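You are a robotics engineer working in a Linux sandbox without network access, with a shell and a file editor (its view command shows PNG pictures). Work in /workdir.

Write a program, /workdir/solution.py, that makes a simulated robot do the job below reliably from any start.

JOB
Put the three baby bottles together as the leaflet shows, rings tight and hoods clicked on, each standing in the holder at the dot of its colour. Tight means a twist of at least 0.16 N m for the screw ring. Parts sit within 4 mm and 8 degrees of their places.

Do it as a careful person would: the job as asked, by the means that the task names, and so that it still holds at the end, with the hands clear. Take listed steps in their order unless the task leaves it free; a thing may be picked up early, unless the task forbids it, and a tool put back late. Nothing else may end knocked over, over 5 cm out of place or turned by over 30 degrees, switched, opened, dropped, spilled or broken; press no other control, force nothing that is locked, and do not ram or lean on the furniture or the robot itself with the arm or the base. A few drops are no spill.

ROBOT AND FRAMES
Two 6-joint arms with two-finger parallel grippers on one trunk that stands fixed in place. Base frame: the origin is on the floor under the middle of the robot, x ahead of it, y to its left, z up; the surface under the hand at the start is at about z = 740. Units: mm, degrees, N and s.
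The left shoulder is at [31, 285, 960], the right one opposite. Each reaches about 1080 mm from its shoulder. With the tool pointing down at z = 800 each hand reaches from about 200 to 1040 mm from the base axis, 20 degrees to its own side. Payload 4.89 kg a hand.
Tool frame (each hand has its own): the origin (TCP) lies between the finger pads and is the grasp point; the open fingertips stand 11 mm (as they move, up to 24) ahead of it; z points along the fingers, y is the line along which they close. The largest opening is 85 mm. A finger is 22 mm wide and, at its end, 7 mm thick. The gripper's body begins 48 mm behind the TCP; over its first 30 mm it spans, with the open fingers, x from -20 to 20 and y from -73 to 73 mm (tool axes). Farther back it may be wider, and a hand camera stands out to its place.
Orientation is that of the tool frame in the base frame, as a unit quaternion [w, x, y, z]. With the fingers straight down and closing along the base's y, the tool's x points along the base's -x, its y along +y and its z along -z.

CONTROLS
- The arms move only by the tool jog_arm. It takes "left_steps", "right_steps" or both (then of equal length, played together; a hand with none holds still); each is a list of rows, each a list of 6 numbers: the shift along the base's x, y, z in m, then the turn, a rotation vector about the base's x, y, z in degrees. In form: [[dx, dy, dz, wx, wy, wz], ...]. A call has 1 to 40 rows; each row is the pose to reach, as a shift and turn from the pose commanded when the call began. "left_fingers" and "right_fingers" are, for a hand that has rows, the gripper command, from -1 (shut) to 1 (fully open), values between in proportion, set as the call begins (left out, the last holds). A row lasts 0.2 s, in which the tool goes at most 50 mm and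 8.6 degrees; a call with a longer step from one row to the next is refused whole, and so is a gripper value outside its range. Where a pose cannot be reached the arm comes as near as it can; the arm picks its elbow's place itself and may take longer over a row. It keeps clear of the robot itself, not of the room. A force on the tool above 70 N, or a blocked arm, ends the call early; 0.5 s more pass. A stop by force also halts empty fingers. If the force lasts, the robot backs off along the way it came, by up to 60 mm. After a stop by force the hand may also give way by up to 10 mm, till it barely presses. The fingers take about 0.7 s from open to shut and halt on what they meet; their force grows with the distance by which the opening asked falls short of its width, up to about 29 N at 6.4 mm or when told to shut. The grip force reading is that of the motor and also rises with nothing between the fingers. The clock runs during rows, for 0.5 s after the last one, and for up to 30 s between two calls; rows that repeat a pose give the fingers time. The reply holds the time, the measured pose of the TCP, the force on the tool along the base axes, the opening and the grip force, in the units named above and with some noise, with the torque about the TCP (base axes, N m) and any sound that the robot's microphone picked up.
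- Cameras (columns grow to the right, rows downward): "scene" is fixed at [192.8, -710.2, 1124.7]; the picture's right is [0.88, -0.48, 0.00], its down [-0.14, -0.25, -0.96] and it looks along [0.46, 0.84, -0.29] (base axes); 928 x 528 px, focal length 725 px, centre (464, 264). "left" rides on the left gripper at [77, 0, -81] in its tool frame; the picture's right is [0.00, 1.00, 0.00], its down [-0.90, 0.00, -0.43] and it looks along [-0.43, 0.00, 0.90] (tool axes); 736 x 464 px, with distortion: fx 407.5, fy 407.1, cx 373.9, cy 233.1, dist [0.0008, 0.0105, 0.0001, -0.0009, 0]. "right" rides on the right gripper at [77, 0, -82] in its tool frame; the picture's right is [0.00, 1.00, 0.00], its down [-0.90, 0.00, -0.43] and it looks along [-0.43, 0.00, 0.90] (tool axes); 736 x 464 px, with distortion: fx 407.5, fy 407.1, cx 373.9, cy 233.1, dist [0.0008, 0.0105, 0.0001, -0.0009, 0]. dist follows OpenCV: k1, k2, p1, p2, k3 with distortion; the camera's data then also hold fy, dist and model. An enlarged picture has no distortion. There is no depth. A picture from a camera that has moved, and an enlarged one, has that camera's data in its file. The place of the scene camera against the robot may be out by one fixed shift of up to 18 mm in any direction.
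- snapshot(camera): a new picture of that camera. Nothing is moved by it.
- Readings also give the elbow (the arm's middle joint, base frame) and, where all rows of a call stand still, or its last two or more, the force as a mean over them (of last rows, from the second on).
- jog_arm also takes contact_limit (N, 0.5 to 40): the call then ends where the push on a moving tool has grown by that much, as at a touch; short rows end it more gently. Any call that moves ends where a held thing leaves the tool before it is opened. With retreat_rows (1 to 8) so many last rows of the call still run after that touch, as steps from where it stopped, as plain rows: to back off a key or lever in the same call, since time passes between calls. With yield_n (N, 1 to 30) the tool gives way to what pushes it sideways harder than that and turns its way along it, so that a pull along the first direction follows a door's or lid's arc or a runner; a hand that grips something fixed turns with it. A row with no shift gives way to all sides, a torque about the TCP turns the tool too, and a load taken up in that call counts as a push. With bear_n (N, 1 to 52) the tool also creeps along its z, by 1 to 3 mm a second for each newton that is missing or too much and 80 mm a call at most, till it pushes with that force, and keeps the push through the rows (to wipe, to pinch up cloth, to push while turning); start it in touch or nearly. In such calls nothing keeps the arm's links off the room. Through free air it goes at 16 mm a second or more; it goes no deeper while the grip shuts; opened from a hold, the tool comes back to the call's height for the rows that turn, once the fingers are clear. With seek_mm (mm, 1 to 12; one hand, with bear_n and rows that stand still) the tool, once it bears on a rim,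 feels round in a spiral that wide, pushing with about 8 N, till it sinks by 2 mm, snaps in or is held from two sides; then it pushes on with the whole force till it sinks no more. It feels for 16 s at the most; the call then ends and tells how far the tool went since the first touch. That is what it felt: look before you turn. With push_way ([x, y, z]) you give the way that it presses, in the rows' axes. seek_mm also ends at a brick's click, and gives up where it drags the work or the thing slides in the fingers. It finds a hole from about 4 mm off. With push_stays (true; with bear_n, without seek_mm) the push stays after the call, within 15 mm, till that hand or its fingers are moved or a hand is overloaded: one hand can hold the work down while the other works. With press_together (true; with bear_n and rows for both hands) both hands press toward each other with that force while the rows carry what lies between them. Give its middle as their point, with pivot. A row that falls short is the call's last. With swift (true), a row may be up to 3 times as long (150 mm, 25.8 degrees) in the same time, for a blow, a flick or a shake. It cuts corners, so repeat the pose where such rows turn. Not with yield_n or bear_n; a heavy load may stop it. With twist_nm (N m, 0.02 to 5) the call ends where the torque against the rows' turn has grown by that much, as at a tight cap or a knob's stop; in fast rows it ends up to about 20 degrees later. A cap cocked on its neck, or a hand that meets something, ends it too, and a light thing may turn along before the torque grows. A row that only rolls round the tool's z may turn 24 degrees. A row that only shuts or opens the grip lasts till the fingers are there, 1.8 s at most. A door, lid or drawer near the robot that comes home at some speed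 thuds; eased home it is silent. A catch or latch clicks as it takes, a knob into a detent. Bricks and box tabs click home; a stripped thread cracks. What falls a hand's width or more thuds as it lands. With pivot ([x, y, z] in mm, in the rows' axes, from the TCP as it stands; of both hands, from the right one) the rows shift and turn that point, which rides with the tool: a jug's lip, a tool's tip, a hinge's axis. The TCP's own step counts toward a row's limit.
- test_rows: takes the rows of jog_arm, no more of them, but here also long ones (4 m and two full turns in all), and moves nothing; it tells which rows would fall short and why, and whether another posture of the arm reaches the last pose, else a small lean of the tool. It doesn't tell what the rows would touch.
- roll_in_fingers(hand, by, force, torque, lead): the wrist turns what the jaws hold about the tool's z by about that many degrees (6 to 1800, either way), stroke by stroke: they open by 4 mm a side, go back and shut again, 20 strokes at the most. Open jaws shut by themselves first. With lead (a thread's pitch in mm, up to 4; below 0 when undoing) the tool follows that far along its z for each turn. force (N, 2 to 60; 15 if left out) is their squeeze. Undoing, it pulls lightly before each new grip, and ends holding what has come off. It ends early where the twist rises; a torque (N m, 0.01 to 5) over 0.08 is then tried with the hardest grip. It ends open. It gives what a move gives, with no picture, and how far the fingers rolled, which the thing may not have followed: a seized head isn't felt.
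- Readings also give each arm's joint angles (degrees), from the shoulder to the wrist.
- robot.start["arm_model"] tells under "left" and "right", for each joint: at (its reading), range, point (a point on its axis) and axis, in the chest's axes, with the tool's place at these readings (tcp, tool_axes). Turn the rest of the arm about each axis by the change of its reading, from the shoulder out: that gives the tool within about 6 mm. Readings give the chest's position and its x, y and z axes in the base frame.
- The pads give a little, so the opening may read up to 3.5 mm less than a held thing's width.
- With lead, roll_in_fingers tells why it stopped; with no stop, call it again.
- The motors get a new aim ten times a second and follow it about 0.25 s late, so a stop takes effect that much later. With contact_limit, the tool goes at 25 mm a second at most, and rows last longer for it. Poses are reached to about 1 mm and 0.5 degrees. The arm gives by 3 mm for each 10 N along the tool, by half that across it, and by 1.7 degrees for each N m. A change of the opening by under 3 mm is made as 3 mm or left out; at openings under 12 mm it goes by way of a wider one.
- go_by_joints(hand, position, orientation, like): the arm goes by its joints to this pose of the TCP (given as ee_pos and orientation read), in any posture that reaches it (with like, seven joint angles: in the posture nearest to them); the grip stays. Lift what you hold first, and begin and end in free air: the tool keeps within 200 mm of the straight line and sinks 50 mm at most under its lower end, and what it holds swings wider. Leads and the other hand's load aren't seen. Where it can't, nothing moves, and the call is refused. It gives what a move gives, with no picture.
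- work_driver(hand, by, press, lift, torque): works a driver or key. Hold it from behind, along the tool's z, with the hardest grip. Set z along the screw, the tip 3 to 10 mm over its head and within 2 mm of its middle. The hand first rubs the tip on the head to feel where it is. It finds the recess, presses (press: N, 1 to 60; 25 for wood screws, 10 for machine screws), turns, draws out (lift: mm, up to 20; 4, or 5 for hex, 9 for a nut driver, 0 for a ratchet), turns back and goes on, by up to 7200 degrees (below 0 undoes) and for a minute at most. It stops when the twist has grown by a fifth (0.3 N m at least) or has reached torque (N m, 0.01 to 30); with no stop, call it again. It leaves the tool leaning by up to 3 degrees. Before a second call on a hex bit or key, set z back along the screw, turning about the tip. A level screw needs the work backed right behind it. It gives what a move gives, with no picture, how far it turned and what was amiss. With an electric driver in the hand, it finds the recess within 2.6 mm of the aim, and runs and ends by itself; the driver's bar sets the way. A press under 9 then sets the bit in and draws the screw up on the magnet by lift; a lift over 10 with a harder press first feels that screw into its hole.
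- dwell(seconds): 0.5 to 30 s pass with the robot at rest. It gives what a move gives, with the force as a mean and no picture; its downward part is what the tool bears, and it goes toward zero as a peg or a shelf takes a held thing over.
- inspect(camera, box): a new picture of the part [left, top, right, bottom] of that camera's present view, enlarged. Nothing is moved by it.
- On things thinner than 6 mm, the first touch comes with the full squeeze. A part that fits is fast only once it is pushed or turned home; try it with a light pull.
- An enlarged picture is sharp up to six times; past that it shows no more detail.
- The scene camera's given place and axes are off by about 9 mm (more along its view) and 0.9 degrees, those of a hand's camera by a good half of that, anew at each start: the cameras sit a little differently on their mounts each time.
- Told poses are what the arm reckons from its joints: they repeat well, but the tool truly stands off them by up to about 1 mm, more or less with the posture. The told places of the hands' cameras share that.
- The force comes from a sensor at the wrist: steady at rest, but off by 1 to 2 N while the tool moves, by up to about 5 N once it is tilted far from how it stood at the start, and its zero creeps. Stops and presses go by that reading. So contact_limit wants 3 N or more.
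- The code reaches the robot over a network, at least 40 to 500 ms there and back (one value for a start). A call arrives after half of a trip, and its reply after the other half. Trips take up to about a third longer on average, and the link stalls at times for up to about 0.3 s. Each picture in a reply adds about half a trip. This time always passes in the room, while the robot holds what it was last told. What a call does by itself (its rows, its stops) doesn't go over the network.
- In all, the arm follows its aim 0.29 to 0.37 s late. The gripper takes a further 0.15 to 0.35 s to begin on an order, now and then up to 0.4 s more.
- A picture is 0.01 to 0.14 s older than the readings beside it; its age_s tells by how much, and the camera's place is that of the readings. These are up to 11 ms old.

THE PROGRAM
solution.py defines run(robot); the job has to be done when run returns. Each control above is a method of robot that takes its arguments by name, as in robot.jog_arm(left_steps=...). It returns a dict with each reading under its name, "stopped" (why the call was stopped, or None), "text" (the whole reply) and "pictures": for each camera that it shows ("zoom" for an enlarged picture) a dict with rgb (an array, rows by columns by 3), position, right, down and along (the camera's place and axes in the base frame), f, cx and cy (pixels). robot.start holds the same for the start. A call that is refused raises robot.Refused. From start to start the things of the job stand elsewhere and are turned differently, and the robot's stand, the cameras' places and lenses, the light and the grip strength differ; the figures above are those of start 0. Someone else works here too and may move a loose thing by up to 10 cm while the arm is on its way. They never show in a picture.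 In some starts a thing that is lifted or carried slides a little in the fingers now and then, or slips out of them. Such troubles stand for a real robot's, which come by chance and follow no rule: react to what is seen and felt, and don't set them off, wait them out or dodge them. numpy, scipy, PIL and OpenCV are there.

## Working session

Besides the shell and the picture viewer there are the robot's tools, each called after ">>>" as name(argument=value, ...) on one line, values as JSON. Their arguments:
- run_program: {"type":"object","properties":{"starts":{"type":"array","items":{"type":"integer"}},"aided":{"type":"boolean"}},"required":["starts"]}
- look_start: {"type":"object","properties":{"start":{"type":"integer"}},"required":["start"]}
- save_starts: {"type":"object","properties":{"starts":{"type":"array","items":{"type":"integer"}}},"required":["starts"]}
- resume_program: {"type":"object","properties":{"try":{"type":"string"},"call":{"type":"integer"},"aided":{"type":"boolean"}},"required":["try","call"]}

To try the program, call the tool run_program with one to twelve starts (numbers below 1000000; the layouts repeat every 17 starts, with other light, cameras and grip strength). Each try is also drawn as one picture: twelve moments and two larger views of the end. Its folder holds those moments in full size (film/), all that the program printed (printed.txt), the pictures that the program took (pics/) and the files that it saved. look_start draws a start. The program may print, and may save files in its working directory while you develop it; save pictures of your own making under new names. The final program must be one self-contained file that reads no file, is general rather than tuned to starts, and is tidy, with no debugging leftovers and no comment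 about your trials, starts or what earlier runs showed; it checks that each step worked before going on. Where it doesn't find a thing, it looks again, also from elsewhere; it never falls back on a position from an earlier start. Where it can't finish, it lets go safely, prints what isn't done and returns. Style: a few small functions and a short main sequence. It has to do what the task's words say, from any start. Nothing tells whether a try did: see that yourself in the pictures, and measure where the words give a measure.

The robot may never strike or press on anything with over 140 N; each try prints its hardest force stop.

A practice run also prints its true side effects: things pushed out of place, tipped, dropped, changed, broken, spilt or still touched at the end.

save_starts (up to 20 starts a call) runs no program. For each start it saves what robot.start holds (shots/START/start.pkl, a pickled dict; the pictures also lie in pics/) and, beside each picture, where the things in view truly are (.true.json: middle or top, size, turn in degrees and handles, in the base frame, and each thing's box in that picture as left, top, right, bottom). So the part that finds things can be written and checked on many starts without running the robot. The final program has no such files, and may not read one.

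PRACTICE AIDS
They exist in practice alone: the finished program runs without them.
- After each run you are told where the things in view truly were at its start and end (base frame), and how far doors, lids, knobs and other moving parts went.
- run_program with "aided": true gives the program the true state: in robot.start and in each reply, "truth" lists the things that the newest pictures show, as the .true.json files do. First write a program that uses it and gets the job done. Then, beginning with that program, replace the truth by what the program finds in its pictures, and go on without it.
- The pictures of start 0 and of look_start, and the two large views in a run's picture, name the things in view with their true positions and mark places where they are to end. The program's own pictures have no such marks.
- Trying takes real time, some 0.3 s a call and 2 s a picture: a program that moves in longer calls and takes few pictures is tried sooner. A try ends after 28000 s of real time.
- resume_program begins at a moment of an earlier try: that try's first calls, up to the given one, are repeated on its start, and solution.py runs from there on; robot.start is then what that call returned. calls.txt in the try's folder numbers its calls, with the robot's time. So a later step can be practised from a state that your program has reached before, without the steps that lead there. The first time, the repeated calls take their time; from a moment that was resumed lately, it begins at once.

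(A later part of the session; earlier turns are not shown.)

```bash
cd /workdir; ls runs | tail -15; cat runs/031_start204/log.txt | cut -c1-260
```

```text
029_start197
029_start198
029_start201
029_start202
030_start173
031_start204
031_start205
031_start207
031_start209
031_start211
031_start216
031_start217
031_start220
031_start224
031_start226
   5    8.5  calibrate  right 
  23   37.5     mount right [-5.3, -2.49, 9.42, 0.6, -0.06, 0.38] white [-3.31, 2.2] 18 H[636.8  89.  756. ] -0.07
  23   37.5  calibrate  left 
  43   71.7     mount left [-0.34, 2.29, -10.59, 0.02, 0.27, -0.24] white [-9.92, 5.43] 18 H[636.8  90.1 756. ] -0.06
  43   71.7  survey 
  71  114.2   check_bottle  teal ()
  71  114.2   check_bottle  yellow ()
  71  114.2   check_bottle  pink ()
  71  114.2  H[637.4  89.2 756. ] -0.02 [[626.0, 90.0, 767.0]] leaflet [828. 109. 740.]
  71  114.2      <teal hood [664.6 -91.7 749.6] t1 s1.00 [err [ 1.4 -0.4  0.1] true tilt 0]>
  71  114.2      <vent [525.5 184.2 749.3] t11 s1.00 [err [ 0.9 -0.  -0.9] true tilt 0]>
  71  114.2      <vent [475.8 366.2 742.9] t7 s1.00 [err [-0.9  1.1 -2.2] true tilt 29]>
  71  114.2      <teal ring [672.9 305.  750.4] t2 s1.00 [err [1.1 0.1 0.4] true tilt 0]>
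  71  114.2      <vent [753.2 449.3 746.8] t21 s0.97 [err [-0.9 -0.8  6.2] true tilt 0]>
  71  114.2      <pink ring [652.8 394.3 750.4] t2 s0.99 [err [0.8 0.5 0.4] true tilt 0]>
  71  114.2      <teat [ 712.5 -266.6  745.8] t24 s0.98 [err [ 1.3 -0.9 -1.8] true tilt 26]>
  71  114.2      <pink hood [757.4 169.3 750.9] t4 s0.99 [err [ 0.9 -0.1  1.4] true tilt 0]>
  71  114.2      <yellow hood [747.6 288.1 751. ] t5 s0.98 [err [ 1.  -0.6  1.4] true tilt 0]>
  71  114.2      <yellow ring [ 595.8 -195.9  749.9] t2 s0.97 [err [ 1.2 -0.9 -0.1] true tilt 0]>
  71  114.2      <pink bottle [ 785.4 -192.8  751.9] t2 s0.95 [err [ 0.6 -0.6  1.8] true tilt 0]>
  71  114.2      <teat [ 487.3 -213.3  751.2] t5 s0.96 [err [7.5 1.1 5.1] true tilt 32]>
  71  114.2      <teat [524.7  -3.6 750. ] t1 s0.78 [err [ 0.8 -0.3 -0.1] true tilt 0]>
  71  114.2      <teal bottle [771.8 -86.5 751.7] t1 s0.78 [err [ 0.7 -0.6  1.7] true tilt 0]>
  71  114.2      <yellow bottle [848.1 423.7 767.3] t90 s0.94 [err [ 1.1 -0.8  1.6] true tilt 90]>
  71  114.2  built {'teal': [], 'yellow': [], 'pink': []}
  71  114.2  calibrate  left 
  86  155.2     mount left [-0.1, 2.83, -10.41, 0.1, 0.23, -0.21] white [-10.04, 5.51] 28 H[636.8  90.  756. ] -0.07
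  86  155.2  calibrate  right 
 104  185.1     mount right [-5.38, -2.62, 9.36, 0.59, -0.04, 0.36] white [-3.54, 1.43] 28 H[636.8  89.  756. ] -0.03
 104  185.1  do_step  bottle teal
 104  185.1   examine  <teal bottle [771.8 -86.5 751.7] t1 s0.78 [err [ 0.7 -0.6  1.7] true tilt 0]>
 111  199.5      study <teal bottle [770.6 -86.4 751.2] t1 s0.89 [err [ 0.4 -1.   1.2] true tilt 0]> snug 0.61
 111  199.5   = examine <teal bottle [770.4 -87.  750. ] t0 s0.89 [err [ 0.4 -1.   0. ] true tilt 0]> 
 111  199.5   take  <teal bottle [770.4 -87.  750. ] t0 s0.89 [err [ 0.4 -1.   0. ] true tilt 0]> <right h74 lean0 op66 m12 tilt0>
 114  206.3      seen <teal bottle [770.5 -87.  750. ] t0 s0.77 [err [ 0.5 -1.   0. ] true tilt 0]> snug 0.56 shift [ 0.1 -0.   0. ] 
 117  215.1      approach right [770.5 -87.  833.5] short None off [-0.   0.1  0. ] F [ 0.2 -0.2  0.2]
 118  217.6      fingers right 0 -> 48.8 42.1 F [-0.1  0.  -0.2]
 120  221.5   = take right 
 124  229.7       H[637.   89.1 756. ] -0.01 dots 3
 124  229.7   lower_rigid right <teal bottle [637.  175.1 756. ] t0 s0.00 [err [   0.     0.1 -150. ] true tilt 0]>
 126  235.6      * stopped in row 8 (right hand): the force on the tool changed by as much as was asked; the commanded pose now l [] [636.6 175.6 863.7] F [0.  0.  0.8]
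 126  235.6      approach right [636.9 175.1 839.8] short 23.90 off [-0.3  0.5 23.9] F [0.  0.  0.8]
 129  240.1      * stopped in row 4 (right hand): the force on the tool changed by as much as was asked; the commanded pose now l [] [637.  175.8 863.6] F [-0.2  0.1 -0.4]
 129  240.1      approach right [636.9 175.1 839.8] short 23.80 off [ 0.1  0.7 23.8] F [-0.2  0.1 -0.4]
 132  246.6      * stopped in row 14 (right hand): the force on the tool changed by as much as was asked; the commanded pose now  [] [635.8 176.3 839.5] F [ 0.2 -0.3  0.9]
 132  246.6      approach right [635.7 176.2 839.8] short -0.30 off [ 0.1  0.1 -0.3] F [ 0.2 -0.3  0.9]
 133  246.6        H[636.8  89.  756. ] -0.08 dots 2
 137  252.6     seen <teal bottle [636.1 175.7 756. ] t0 s0.92 [err [ 0.1 -1.3  0. ] true tilt 0]> snug 0.67 shift [-1.   0.6  0. ] 
 137  252.6  do_step  bottle yellow
 137  252.6   examine  <yellow bottle [848.1 423.7 767.3] t90 s0.94 [err [ 1.1 -0.8  1.6] true tilt 90]>
 145  271.5      study <yellow bottle [848.5 423.3 766.2] t90 s0.97 [err [ 1.5 -0.5 -0.1] true tilt 90]> snug 0.63
 145  271.5   = examine <yellow bottle [848.5 423.3 766.2] t90 s0.97 [err [ 1.5 -0.5 -0.1] true tilt 90]> 
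 145  271.5   plan_move  <yellow bottle [848.5 423.3 766.2] t90 s0.97 [err [ 1.5 -0.5 -0.1] true tilt 90]> 
 145  271.5    plan_move  <yellow bottle [617.1 503.1 765.7] t90 s0.00 [err [-246.   118.    -0.3] true tilt 90]> 
 145  271.5    = plan_move (<left h72 lean-65 op66 m1 tilt29> <left h72 lean-65 op66 m1 tilt65> <yellow bottle [556. 302. 750.] t0 s0.00 [err [-80. 125.  -6.] true tilt 0]>) 
 145  271.5   = plan_move (<left h38 lean-90 op70 m12 tilt0> <left h38 lean-90 op70 m11 tilt0> <yellow bottle [617.1 503.1 765.7] t90 s0.00 [err [-246.   118.    -0.3] true tilt 90]>) cpu 3.0
 145  271.5   take  <yellow bottle [848.5 423.3 766.2] t90 s0.97 [err [ 1.5 -0.5 -0.1] true tilt 90]> <left h38 lean-90 op70 m12 tilt0>
 148  280.8      seen <yellow bottle [848.5 423.2 766.2] t90 s0.99 [err [ 1.5 -0.6 -0.1] true tilt 90]> snug 0.66 shift [ 0.1 -0.1  0. ] 
 151  289.6      approach left [886.6 423.4 774.7] short None off [-0.1  0.3 -0.2] F [ 0.1 -0.3  0.6]
 152  292.0      fingers left 0 -> 51.2 41.8 F [-0.3 -0.6  0.4]
 154  296.0   = take left 
 154  296.0   put_down left <left h38 lean-90 op70 m11 tilt0> <yellow bottle [617.1 503.1 765.7] t90 s0.00 [err [-246.   118.   -94.3] true tilt 90]>
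 159  310.2      * stopped in row 16 (left hand): the force on the tool changed by as much as was asked; the commanded pose now l [] [643.9 529.8 774.9] F [ 0.3 -0.8  1. ]
 159  310.2      approach left [644.  529.9 774.4] short 0.49 off [-0.1 -0.1  0.5] F [ 0.3 -0.8  1. ]
 162  315.2   = put_down <yellow bottle [617.1 503.1 765.7] t90 s0.00 [err [-3.   5.  -0.3] true tilt 90]> 
 162  315.2   examine  <yellow bottle [617.1 503.1 765.7] t90 s0.00 [err [-3.   5.  -0.3] true tilt 90]>
 170  329.2      study <yellow bottle [620.8 498.6 766.4] t90 s0.97 [err [0.9 0.3 0.2] true tilt 90]> snug 0.54
 170  329.2   = examine <yellow bottle [620.8 498.6 766.4] t90 s0.97 [err [0.9 0.3 0.2] true tilt 90]> 
 170  329.2   plan_move  <yellow bottle [620.8 498.6 766.4] t90 s0.97 [err [0.9 0.3 0.2] true tilt 90]> 
 170  329.2   = plan_move (<left h72 lean-65 op66 m1 tilt29> <left h72 lean-65 op66 m1 tilt65> <yellow bottle [556. 302. 750.] t0 s0.00 [err [-80. 125.  -6.] true tilt 0]>) 
 170  329.2   take  <yellow bottle [620.8 498.6 766.4] t90 s0.97 [err [0.9 0.3 0.2] true tilt 90]> <left h72 lean-65 op66 m1 tilt29>
 173  337.9      seen <yellow bottle [620.8 498.8 766.4] t90 s0.97 [err [0.9 0.5 0.2] true tilt 90]> snug 0.59 shift [0.  0.2 0. ] 
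 176  346.7      approach left [676.4 550.7 774.4] short None off [ 0.4 -0.1  0.5] F [-0.1 -0.1 -0.2]
 177  349.1      fingers left 0 -> 48.4 41.4 F [-0.9  0.   2.7]
 179  353.1   = take left 
 179  353.1   put_down left <left h72 lean-65 op66 m1 tilt65> <yellow bottle [556. 302. 750.] t0 s0.00 [err [-80. 125.  -6.] true tilt 0]>
 184  367.9      * stopped in row 16 (left hand): the force on the tool changed by as much as was asked; the commanded pose now l [] [546.6 299.  828.1] F [ 0.4 -1.3  0.7]
 184  367.9      approach left [547.  299.6 826.3] short 1.76 off [-0.4 -0.6  1.8] F [ 0.4 -1.3  0.7]
 187  373.2   = put_down <yellow bottle [556. 302. 750.] t0 s0.00 [err [-0. -0.  0.] true tilt 0]> 
 187  373.2   examine  <yellow bottle [556. 302. 750.] t0 s0.00 [err [-0. -0.  0.] true tilt 0]>
 195  389.0      study <yellow bottle [556.4 302.8 751.1] t1 s0.94 [err [0.7 0.1 1.1] true tilt 0]> snug 0.65
 195  389.0   = examine <yellow bottle [556.7 302.1 750. ] t0 s0.94 [err [0.7 0.1 0. ] true tilt 0]> 
 195  389.0   take  <yellow bottle [556.7 302.1 750. ] t0 s0.94 [err [0.7 0.1 0. ] true tilt 0]> <left h74 lean0 op66 m12 tilt0>
 198  396.9      seen <yellow bottle [557.3 302.1 750. ] t0 s0.90 [err [1.3 0.1 0. ] true tilt 0]> snug 0.57 shift [ 0.6 -0.1  0. ] 
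 201  406.1      approach left [557.3 302.1 833.5] short None off [ 0.4  0.1 -0.1] F [-0.1 -0.9  0.2]
 202  408.6      fingers left 0 -> 48.4 41.4 F [-0.4 -0.6  0.1]
 204  412.5   = take left 
 208  419.9       H[636.8  90.2 756. ] -0.09 dots 3
 208  419.9   lower_rigid left <yellow bottle [636.8  90.2 756. ] t0 s0.00 [err [  0.8 -86.8   0. ] true tilt 0]>
 210  427.5      * stopped in row 17 (left hand): the force on the tool changed by as much as was asked; the commanded pose now l [] [637.1  90.4 839.6] F [-0.5 -1.3  1.4]
 210  427.5      approach left [637.2  90.2 839.6] short 0.00 off [-0.1  0.2  0. ] F [-0.5 -1.3  1.4]
 211  427.5        H[636.8  89.9 756. ] -0.09 dots 3
 215  433.4     seen <yellow bottle [636.1  90.4 756. ] t0 s0.88 [err [0.1 0.4 0. ] true tilt 0]> snug 0.73 shift [-0.7  0.2  0. ] 
 215  433.4  do_step  bottle pink
 215  433.4   examine  <pink bottle [ 785.4 -192.8  751.9] t2 s0.95 [err [ 0.6 -0.6  1.8] true tilt 0]>
 224  452.4      study <pink bottle [ 783.2 -192.6  751.3] t0 s0.97 [err [ 0.2 -0.9  1.3] true tilt 0]> snug 0.64
 224  452.4   = examine <pink bottle [ 783.2 -192.9  750. ] t0 s0.97 [err [ 0.2 -0.9  0. ] true tilt 0]> 
 224  452.4   take  <pink bottle [ 783.2 -192.9  750. ] t0 s0.97 [err [ 0.2 -0.9  0. ] true tilt 0]> <right h74 lean0 op66 m12 tilt0>
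 227  460.0      seen <pink bottle [ 783.9 -193.2  750. ] t0 s0.96 [err [ 0.9 -1.2  0. ] true tilt 0]> snug 0.59 shift [ 0.7 -0.3  0. ] 
 230  468.8      approach right [ 783.9 -193.2  833.5] short None off [ 0.1 -0.   0.2] F [ 0.2 -0.4  0.2]
 231  471.2      fingers right 0 -> 48.8 41.3 F [ 0.4 -0.1  0.2]
 233  475.2   = take right 
 237  482.8       H[636.7  88.9 756. ] -0.06 dots 3
 237  482.8   lower_rigid right <pink bottle [636.6   2.9 756. ] t0 s0.00 [err [  0.6 -87.1   0. ] true tilt 0]>
 239  490.6      * stopped in row 18 (right hand): the force on the tool changed by as much as was asked; the commanded pose now  [] [636.9   3.4 839.9] F [ 0.6 -0.4  1.4]
 239  490.6      approach right [636.8   3.2 839.9] short 0.00 off [0.1 0.2 0. ] F [ 0.6 -0.4  1.4]
 240  490.6        H[636.8  89.  756. ] -0.02 dots 2
 244  496.4     seen <pink bottle [635.6   2.7 756. ] t0 s0.92 [err [-0.4 -1.3  0. ] true tilt 0]> snug 0.50 shift [-0.9 -0.3  0. ] 
 244  496.4  do_step  vent teal
 244  496.4   examine  <vent [525.5 184.2 749.3] t11 s1.00 [err [ 0.9 -0.  -0.9] true tilt 0]>
 253  515.3      study <vent [523.  182.9 751.4] t2 s0.99 [err [0.3 0.1 1.4] true tilt 0]> snug 0.57
 253  515.3   = examine <vent [523.3 183.1 750. ] t0 s0.99 [err [0.3 0.1 0. ] true tilt 0]> 
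 253  515.3   take  <vent [523.3 183.1 750. ] t0 s0.99 [err [0.3 0.1 0. ] true tilt 0]> <left h15 lean0 op52 m12 tilt0>
 256  522.8      seen <vent [523.5 182.9 750. ] t0 s1.00 [err [ 0.5 -0.1  0. ] true tilt 0]> snug 0.76 shift [ 0.2 -0.2  0. ] 
 259  530.4      approach left [523.5 182.9 780.5] short None off [-0.2  0.3  0.1] F [ 0.  -0.8 -0.1]
 260  532.9      fingers left 0 -> 33.6 41.5 F [-0.2 -0.9  2.7]
 262  536.9   = take left 
 266  543.1       H[636.8  90.1 756. ] -0.06 dots 3
 266  543.1     seen <teal bottle [636.2 176.3 756. ] t0 s0.87 [err [ 0.2 -0.7  0. ] true tilt 0]> snug 0.60 shift [-0.7  0.2  0. ] 
 266  543.1   lower_rigid left <vent [636.2 176.3 852. ] t0 s0.00 [err [ -0.8   1.3 -95. ] true tilt 1]>
 268  549.6      * stopped in row 15 (left hand): the force on the tool changed by as much as was asked; the commanded pose now l [] [636.8 176.6 888. ] F [ 0.  -0.8  1.3]
 268  549.6      approach left [636.1 176.3 882.9] short 5.10 off [0.7 0.3 5.1] F [ 0.  -0.8  1.3]
 269  549.6        H[636.7  90.2 756. ] -0.10 dots 3
 273  555.6     seen <vent [637.4 177.  852. ] t0 s1.00 [err [1.4 0.  0. ] true tilt 0]> snug 0.84 shift [1.2 0.8 0. ] 
< truncated lines 163-380 >
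...g 0.27
 742 1474.6      !! examine the teat is not where it was
 742 1474.6    = look_at_seat False cpu 2.8
 768 1519.0  H[637.3  89.3 756. ] -0.04 [[626.0, 90.0, 767.0]] leaflet [828. 109. 740.]
 768 1519.0      <teal hood [664.5 -91.5 749.7] t1 s1.00 [err [ 1.3 -0.5  0.2] true tilt 0]>
 768 1519.0      <pink ring [653.2 393.9 750.1] t2 s1.00 [err [1.1 0.3 0.1] true tilt 0]>
 768 1519.0      <teal ring [672.7 304.9 750.6] t2 s1.00 [err [1.  0.  0.6] true tilt 0]>
 768 1519.0      <pink hood [757.8 168.8 750.3] t4 s0.98 [err [ 1.5 -0.5  0.8] true tilt 0]>
 768 1519.0      <yellow hood [747.2 287.7 751. ] t5 s0.98 [err [ 0.9 -0.8  1.4] true tilt 0]>
 768 1519.0      <yellow ring [ 595.7 -196.1  750.2] t2 s0.96 [err [ 1.  -1.   0.2] true tilt 0]>
 768 1519.0      <teat [ 470.9 -226.7  752.9] t80 s0.73 [err [ 0.6 -0.8  0.2] true tilt 91]>
 768 1519.0  built {'teal': ['bottle', 'vent', 'teat'], 'yellow': ['bottle', 'vent', 'teat'], 'pink': ['bottle', 'vent']}
 768 1519.0  do_step  teat pink
 768 1519.0   examine  <teat [ 470.9 -226.7  752.9] t80 s0.73 [err [ 0.6 -0.8  0.2] true tilt 91]>
 774 1532.1      study <teat [ 470.5 -225.8  755.6] t87 s0.86 [err [ 0.4 -1.1  0.6] true tilt 91]> snug 0.54
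 774 1532.1   = examine <teat [ 470.5 -225.8  755.6] t87 s0.86 [err [ 0.4 -1.1  0.6] true tilt 91]> 
 774 1532.1   plan_move  <teat [ 470.5 -225.8  755.6] t87 s0.86 [err [ 0.4 -1.1  0.6] true tilt 91]> 
 774 1532.1   = plan_move (<right h9.5 lean-35 op43 m-4 tilt52> <right h9.5 lean-35 op43 m-1 tilt35> <teat [516. -78. 750.] t0 s0.00 [err [ 28. 149.  12.] true tilt 91]>) 
 774 1532.1   take  <teat [ 470.5 -225.8  755.6] t87 s0.86 [err [ 0.4 -1.1  0.6] true tilt 91]> <right h9.5 lean-35 op43 m-4 tilt52>
 778 1543.3      seen <teat [ 470.8 -225.8  755.6] t87 s0.92 [err [ 0.6 -1.1  0.6] true tilt 91]> snug 0.56 shift [ 0.2 -0.   0. ] 
 781 1551.6      * stopped in row 15 (right hand): the force on the tool changed by as much as was asked; the commanded pose now  [] [ 499.7 -229.2  772.3] F [0.  2.6 1.1]
 781 1551.6      approach right [ 496.7 -229.1  769.2] short 4.21 off [ 3.  -0.1  3.1] F [0.  2.6 1.1]
 781 1551.6    !! take the right fingers met something on their way
 781 1551.6   !! do_step the right fingers met something on their way
 781 1551.6  The pink bottle, at its teat: the right fingers met something on their way; looking again.
 781 1551.6  clear_hands 
 787 1562.5  survey 
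 814 1600.2   check_bottle  teal True
 814 1600.2   check_bottle  yellow True
 814 1600.2   check_bottle  pink True
 814 1600.2    look_at_seat  <teat [637.5   3.6 868. ] t0 s0.00 [err [  1.5 -86.4   0. ] true tilt 0]>
 814 1600.2     examine  <teat [637.5   3.6 868. ] t0 s0.00 [err [  1.5 -86.4   0. ] true tilt 0]>
 821 1618.8        study <teat [636.5   3.9 866.9] t2 s0.00 [err [ -0.1 -86.5  -1.1] true tilt 0]> snug 0.27
 821 1618.8      !! examine the teat is not where it was
 821 1618.8    = look_at_seat False cpu 3.7
 848 1665.5  H[637.5  89.6 756. ] -0.03 [[626.0, 90.0, 767.0]] leaflet [828. 109. 740.]
 848 1665.5      <teal hood [664.5 -91.5 749.9] t1 s1.00 [err [ 1.2 -0.4  0.4] true tilt 0]>
 848 1665.5      <teal ring [672.7 304.9 750.6] t2 s1.00 [err [1.  0.  0.6] true tilt 0]>
 848 1665.5      <pink ring [653.4 394.3 749.8] t1 s1.00 [err [ 1.3  0.5 -0.2] true tilt 0]>
 848 1665.5      <pink hood [757.5 168.6 749.8] t4 s0.98 [err [ 1.5 -0.4  0.3] true tilt 0]>
 848 1665.5      <yellow hood [747.2 287.4 751. ] t6 s0.98 [err [ 0.9 -0.8  1.4] true tilt 0]>
 848 1665.5      <yellow ring [ 595.9 -195.7  750. ] t2 s0.96 [err [ 1.2 -0.8 -0. ] true tilt 0]>
 848 1665.5      <teat [ 470.8 -226.2  752.8] t79 s0.73 [err [ 0.4 -0.5  0.2] true tilt 91]>
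 848 1665.5  built {'teal': ['bottle', 'vent', 'teat'], 'yellow': ['bottle', 'vent', 'teat'], 'pink': ['bottle', 'vent']}
 848 1665.5  do_step  ring teal
 848 1665.5   examine  <teal ring [672.7 304.9 750.6] t2 s1.00 [err [1.  0.  0.6] true tilt 0]>
 856 1681.5      study <teal ring [672.4 305.1 750.9] t0 s0.98 [err [0.4 0.1 0.9] true tilt 0]> snug 0.63
 856 1681.5   = examine <teal ring [672.4 305.1 750. ] t0 s0.98 [err [0.4 0.1 0. ] true tilt 0]> 
 856 1681.5   take  <teal ring [672.4 305.1 750. ] t0 s0.98 [err [0.4 0.1 0. ] true tilt 0]> <left h6 lean0 op68 m9 tilt0>
 859 1689.5      seen <teal ring [673.2 304.9 750. ] t0 s0.93 [err [ 1.2 -0.1  0. ] true tilt 0]> snug 0.74 shift [ 0.7 -0.2  0. ] 
 862 1696.8      approach left [673.2 304.9 773.3] short None off [ 0.2 -0.4  0.6] F [ 0.3 -1.  -0.6]
 863 1699.2      fingers left 0 -> 49.2 41.5 F [ 0.5 -1.2 -0.5]
 865 1703.2   = take left 
 869 1709.6       H[636.9  90.2 756. ] -0.04 dots 3
 869 1709.6     seen <teat [638.1 176.4 868. ] t0 s0.74 [err [1.1 0.4 0. ] true tilt 0]> snug 0.49 shift [1.1 0.1 0. ] 
 869 1709.6   lower_rigid left <teal ring [638.1 176.4 861. ] t0 s0.00 [err [  2.1   0.4 -95. ] true tilt 0]>
 871 1716.7      * stopped in row 17 (left hand): the force on the tool changed by as much as was asked; the commanded pose now l [] [638.4 176.6 884.5] F [ 0.4 -0.9  0.5]
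 871 1716.7      approach left [638.3 176.3 884.9] short -0.40 off [ 0.1  0.3 -0.4] F [ 0.4 -0.9  0.5]
 872 1716.7        H[636.8  90.1 756. ] -0.08 dots 3
 876 1722.6     seen <teal ring [637.1 176.7 861. ] t0 s0.95 [err [1.1 0.7 0. ] true tilt 0]> snug 0.62 shift [-1.   0.4  0. ] 
 876 1722.6   make_room_to_screw  teal
 876 1722.6   = make_room_to_screw (<right h58 lean-65 op68 m-4 tilt65> <left h6 lean0 op62 m-4 tilt0>) 
 876 1722.6   steady_bottle  teal <right h58 lean-65 op68 m-4 tilt65>
 882 1735.7      seen <teal bottle [636.9 175.7 756.3] t0 s0.97 [err [ 0.9 -0.3  0.3] true tilt 0]> snug 0.85 shift [-0.  -0.4  0.3] 
 884 1742.3      approach right [628.1 175.7 818.1] short None off [-0.  -0.1 -0.5] F [-1.2 -4.1 -3.8]
 885 1744.7      fingers right 0 -> 51.6 41.0 F [-1.1 -4.  -3.7]
 885 1744.7   = steady_bottle right 
 889 1750.7     seen <teal ring [637.3 175.8 861. ] t0 s0.98 [err [ 0.3 -0.2  0. ] true tilt 0]> snug 0.54 shift [ 0.4 -0.3  0. ] 
 892 1758.3     approach left [637.3 175.8 879.3] short None off [0.1 0.2 0.1] F [ 0.2 -0.7  0. ]
 894 1762.1      fingers left 0 -> 50.0 41.3 F [-0.2 -1.  -0.1]
 896 1766.9   = stroke_ring (89.70 0) 
 898 1773.1      fingers left 0 -> 50.0 41.4 F [ 0.1 -0.3 -0.3]
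 900 1778.5   = stroke_ring (89.65 0) 
 902 1784.5      fingers left 0 -> 49.6 41.5 F [-0.4 -0.2 -0.3]
 904 1789.9   = stroke_ring (89.95 0) 
 907 1797.3      fingers left 0 -> 50.0 41.1 F [ 0.  -0.6  0.1]
 909 1802.7   = stroke_ring (90.16 0) 
 911 1809.0      fingers left 0 -> 50.0 41.8 F [-0.2  0.3 -0.4]
 913 1814.6   = stroke_ring (90.31 0) 
 915 1820.9      fingers left 0 -> 50.0 41.9 F [ 0.1 -1.  -0.3]
 916 1824.3      * stopped in row 12 (left hand): the torque grew by the amount asked; the commanded pose is now the measured one [] [637.5 175.6 877.2] F [ 0.6 -1.1  0.1]
 917 1825.9   = stroke_ring (80.56 0.25) 
 919 1831.7      fingers left 0 -> 48.8 41.1 F [-0.7  0.6 -0.3]
 920 1833.0      * stopped in row 3 (left hand): the torque grew by the amount asked; the commanded pose is now the measured one [] [637.3 175.6 879.5] F [-0.8 -0.3 -0.2]
 921 1834.5   = stroke_ring (2.32 0.27) 
 928 1847.3  do_step  ring yellow
 928 1847.3   examine  <yellow ring [ 595.9 -195.7  750. ] t2 s0.96 [err [ 1.2 -0.8 -0. ] true tilt 0]>
 936 1862.7      study <yellow ring [ 595.5 -195.9  751.2] t0 s0.97 [err [ 0.4 -0.9  1.2] true tilt 0]> snug 0.63
 936 1862.7   = examine <yellow ring [ 595.4 -195.9  750. ] t0 s0.97 [err [ 0.4 -0.9  0. ] true tilt 0]> 
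 936 1862.7   take  <yellow ring [ 595.4 -195.9  750. ] t0 s0.97 [err [ 0.4 -0.9  0. ] true tilt 0]> <right h6 lean0 op68 m9 tilt0>
 939 1870.2      seen <yellow ring [ 596.2 -195.5  750. ] t0 s0.85 [err [ 1.2 -0.5  0. ] true tilt 0]> snug 0.78 shift [0.8 0.4 0. ] 
 942 1877.8      approach right [ 596.2 -195.5  773.3] short None off [0.7 0.  0.1] F [ 0.1 -1.   0.4]
 943 1880.2      fingers right 0 -> 48.4 41.4 F [ 0.2 -0.9  0.5]
 945 1884.2   = take right 
 949 1892.4       H[637.1  88.6 756. ] -0.07 dots 3
 949 1892.4     seen <teat [638.2  88.6 868. ] t0 s0.80 [err [ 1.2 -0.4  0. ] true tilt 0]> snug 0.54 shift [ 1.1 -0.   0. ] 
 949 1892.4   lower_rigid right <yellow ring [638.2  88.6 861. ] t0 s0.00 [err [  1.2 -87.4   5. ] true tilt 0]>
 951 1899.5      * stopped in row 18 (right hand): the force on the tool changed by as much as was asked; the commanded pose now  [] [638.5  88.7 884.4] F [-0.4 -0.8  1.1]
 951 1899.5      approach right [638.9  88.6 884.5] short -0.10 off [-0.4  0.1 -0.1] F [-0.4 -0.8  1.1]
 952 1899.5        H[637.1  88.3 756. ] -0.07 dots 3
 956 1905.6     seen <yellow ring [637.5  87.6 861. ] t0 s0.87 [err [ 1.5 -0.4  0. ] true tilt 0]> snug 0.55 shift [-0.7 -1.   0. ] 
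 956 1905.6   make_room_to_screw  yellow
 956 1905.6   = make_room_to_screw (<right h58 lean-65 op68 m-4 tilt65> <left h6 lean0 op62 m-4 tilt0>) 
 956 1905.6   steady_bottle  yellow <right h58 lean-65 op68 m-4 tilt65>
 959 1911.2      seen <yellow bottle [637.1  87.5 756.2] t0 s0.97 [err [ 1.1 -0.5  0.2] true tilt 0]> snug 0.80 shift [-0.  -0.7  0.2] 
 961 1917.8      approach right [628.3  87.5 818.1] short None off [0.2 0.5 0.4] F [-1.4 -4.  -3.2]
 962 1920.2      fingers right 0 -> 51.2 41.3 F [-1.3 -4.1 -3.4]
 962 1920.2   = steady_bottle right 
 966 1926.8     seen <yellow ring [637.7  87.5 861. ] t0 s0.98 [err [0.7 0.5 0. ] true tilt 0]> snug 0.55 shift [ 0.6 -0.8  0. ] 
 969 1934.8     approach left [637.7  87.5 879.3] short None off [ 0.2 -0.4 -0.3] F [ 0.1 -0.9 -0.1]
 971 1938.6      fingers left 0 -> 50.0 41.4 F [-1.   1.7 -0.5]
 973 1944.0   = stroke_ring (89.69 0) 
 975 1950.2      fingers left 0 -> 50.0 41.3 F [ 0.  -1.   2.6]
 977 1955.8   = stroke_ring (89.48 0) 
 979 1961.9      fingers left 0 -> 50.0 41.1 F [ 0.2 -1.1  0.2]
 981 1967.3   = stroke_ring (89.70 0) 
 984 1974.9      fingers left 0 -> 50.0 41.4 F [-1.2  2.1  0.4]
 986 1980.3   = stroke_ring (89.85 0) 
 988 1986.6      fingers left 0 -> 50.0 41.2 F [ 0.3 -0.8  0.4]
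 990 1992.0   = stroke_ring (89.95 0) 
 993 1999.5      fingers left 0 -> 50.0 41.3 F [-0.2  0.2  0.2]
 994 2002.8      * stopped in row 12 (left hand): the torque grew by the amount asked; the commanded pose is now the measured one [] [637.   86.9 878.7] F [ 0.2 -0.7  0.2]
 995 2004.4   = stroke_ring (82.63 0.25) 
 997 2010.4      fingers left 0 -> 49.6 41.2 F [-1.2  0.3  0.2]
 998 2011.7      * stopped in row 3 (left hand): the torque grew by the amount asked; the commanded pose is now the measured one [] [637.4  87.7 879.5] F [ 0.1 -0.1  0.6]
 999 2013.3   = stroke_ring (2.58 0.30) 
1006 2026.5  do_step  hood teal
1006 2026.5   examine  <teal hood [664.5 -91.5 749.9] t1 s1.00 [err [ 1.2 -0.4  0.4] true tilt 0]>
1015 2045.6      study <teal hood [664.1 -91.7 750.5] t0 s1.00 [err [ 1.  -0.8  1. ] true tilt 0]> snug 0.73
1015 2045.6   = examine <teal hood [664.  -91.8 750. ] t0 s1.00 [err [ 1.  -0.8  0.5] true tilt 0]> 
1015 2045.6   take  <teal hood [664.  -91.8 750. ] t0 s1.00 [err [ 1.  -0.8  0.5] true tilt 0]> <right h11 lean0 op68 m10 tilt0>
1018 2050.8      seen <teal hood [663.6 -91.6 750. ] t0 s1.00 [err [ 0.6 -0.6  0.5] true tilt 0]> snug 0.89 shift [-0.3  0.2  0. ] 
1021 2059.0      approach right [663.6 -91.6 776.1] short None off [ 0.4  0.2 -0.1] F [-0.3 -0.7  0.4]
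1022 2061.5      fingers right 0 -> 45.2 38.4 F [-0.6 -0.6  0.7]
1024 2065.4   = take right 
1028 2074.1       H[638.1  87.2 756. ] -0.21 dots 3
1028 2074.1     seen <teal ring [638.2 173.7 856. ] t0 s0.96 [err [ 0.2 -0.3  0. ] true tilt 0]> snug 0.51 shift [-0.2  0.5  0. ] 
1028 2074.1   lower_soft right <teal hood [638.2 173.7 866.5] t0 s0.00 [err [  1.2  -0.3 -95. ] true tilt 0]>
1030 2081.0      approach right [638.4 173.7 895.9] short None off [ 0.2  0.3 -0.2] F [-0.6 -1.2  0. ]
1031 2081.0        H[638.1  87.1 756. ] -0.21 dots 3
1034 2087.4      * stopped in row 7 (right hand): the force on the tool changed by as much as was asked; the commanded pose now l [] [638.4 173.7 895. ] F [ 0.  -0.8  0.6]
1034 2087.4      approach right [638.4 173.7 892.9] short 2.10 off [ 0.  -0.   2.1] F [ 0.  -0.8  0.6]
1038 2092.3     seen <teal hood [638.3 173.  866.5] t0 s0.95 [err [ 0.3 -1.   0. ] true tilt 0]> snug 0.67 shift [ 0.1 -0.7  0. ] 
1038 2092.3   press_hood  teal
1039 2095.1      fingers right 0 -> 0.0 33.7 F [-0.1 -0.9  0.2]
1043 2101.7      * stopped in row 7 (right hand): the force on the tool changed by as much as was asked; the commanded pose now l [] [638.2 173.  935.4] F [ 0.  -1.5  1.3]
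1043 2101.7      approach right [638.4 173.1 936. ] short -0.64 off [-0.2 -0.1 -0.6] F [ 0.  -1.5  1.3]
1044 2104.3      *  ['heard: snap'] [638.6 173.6 933.2] F [-0.9 -2.3 28.6]
1047 2109.2  do_step  hood yellow
1047 2109.2   examine  <yellow hood [747.2 287.4 751. ] t6 s0.98 [err [ 0.9 -0.8  1.4] true tilt 0]>
1056 2128.6      study <yellow hood [745.6 290.3 750.7] t1 s0.97 [err [ 0.4 -0.1  1.2] true tilt 0]> snug 0.75
1056 2128.6   = examine <yellow hood [745.4 289.9 750. ] t0 s0.97 [err [ 0.4 -0.1  0.5] true tilt 0]> 
1056 2128.6   take  <yellow hood [745.4 289.9 750. ] t0 s0.97 [err [ 0.4 -0.1  0.5] true tilt 0]> <left h11 lean0 op68 m12 tilt0>
1059 2136.0      seen <yellow hood [745.8 290.  750. ] t0 s0.95 [err [ 0.8 -0.   0.5] true tilt 0]> snug 0.73 shift [0.4 0.1 0. ] 
1062 2144.3      approach left [745.8 290.  776.1] short None off [ 0.1 -0.3 -0.1] F [ 0.3 -1.9  0.1]
1063 2146.7      fingers left 0 -> 45.6 40.6 F [-0.1 -1.9  2.8]
1065 2150.7   = take left 
1069 2158.2       H[638.1  88.2 756. ] -0.21 dots 3
1069 2158.2     seen <yellow ring [638.2  87.3 856. ] t0 s0.89 [err [1.2 0.3 0. ] true tilt 0]> snug 0.65 shift [ 0.1 -0.9  0. ] 
1069 2158.2   lower_soft left <yellow hood [638.2  87.3 866.5] t0 s0.00 [err [  0.2 -86.7   1. ] true tilt 0]>
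1071 2165.3      * stopped in row 16 (left hand): the force on the tool changed by as much as was asked; the commanded pose now l [] [638.6  86.8 898.2] F [-0.3 -1.1  1.1]
1071 2165.3      approach left [638.5  87.3 895.9] short 2.30 off [ 0.1 -0.5  2.3] F [-0.3 -1.1  1.1]
1073 2166.7        H[638.1  88.3 756. ] -0.23 dots 3
1076 2173.1      approach left [638.5  87.3 892.9] short None off [0.6 0.2 0.7] F [-0.3 -1.1  4. ]
1080 2178.0     seen <yellow hood [637.5  87.2 866.5] t0 s0.90 [err [0.5 0.2 0. ] true tilt 0]> snug 0.50 shift [-0.7 -0.1  0. ] 
1080 2178.0   press_hood  yellow
1081 2180.7      fingers left 0 -> 0.0 34.1 F [-0.3 -1.4 -0.6]
1085 2187.4      * stopped in row 7 (left hand): the force on the tool changed by as much as was asked; the commanded pose now li [] [637.9  87.7 935.1] F [ 0.  -1.2  1.5]
1085 2187.4      approach left [638.1  88.3 936. ] short -0.94 off [-0.2 -0.6 -0.9] F [ 0.  -1.2  1.5]
1086 2190.0      *  ['heard: snap'] [638.6  87.9 933. ] F [-2.7 -0.2 30.2]
1089 2195.1  clear_hands 
1091 2199.8  Not done: teat (pink), ring (pink), hood (pink)
1091 2199.8  END cpu 135
```

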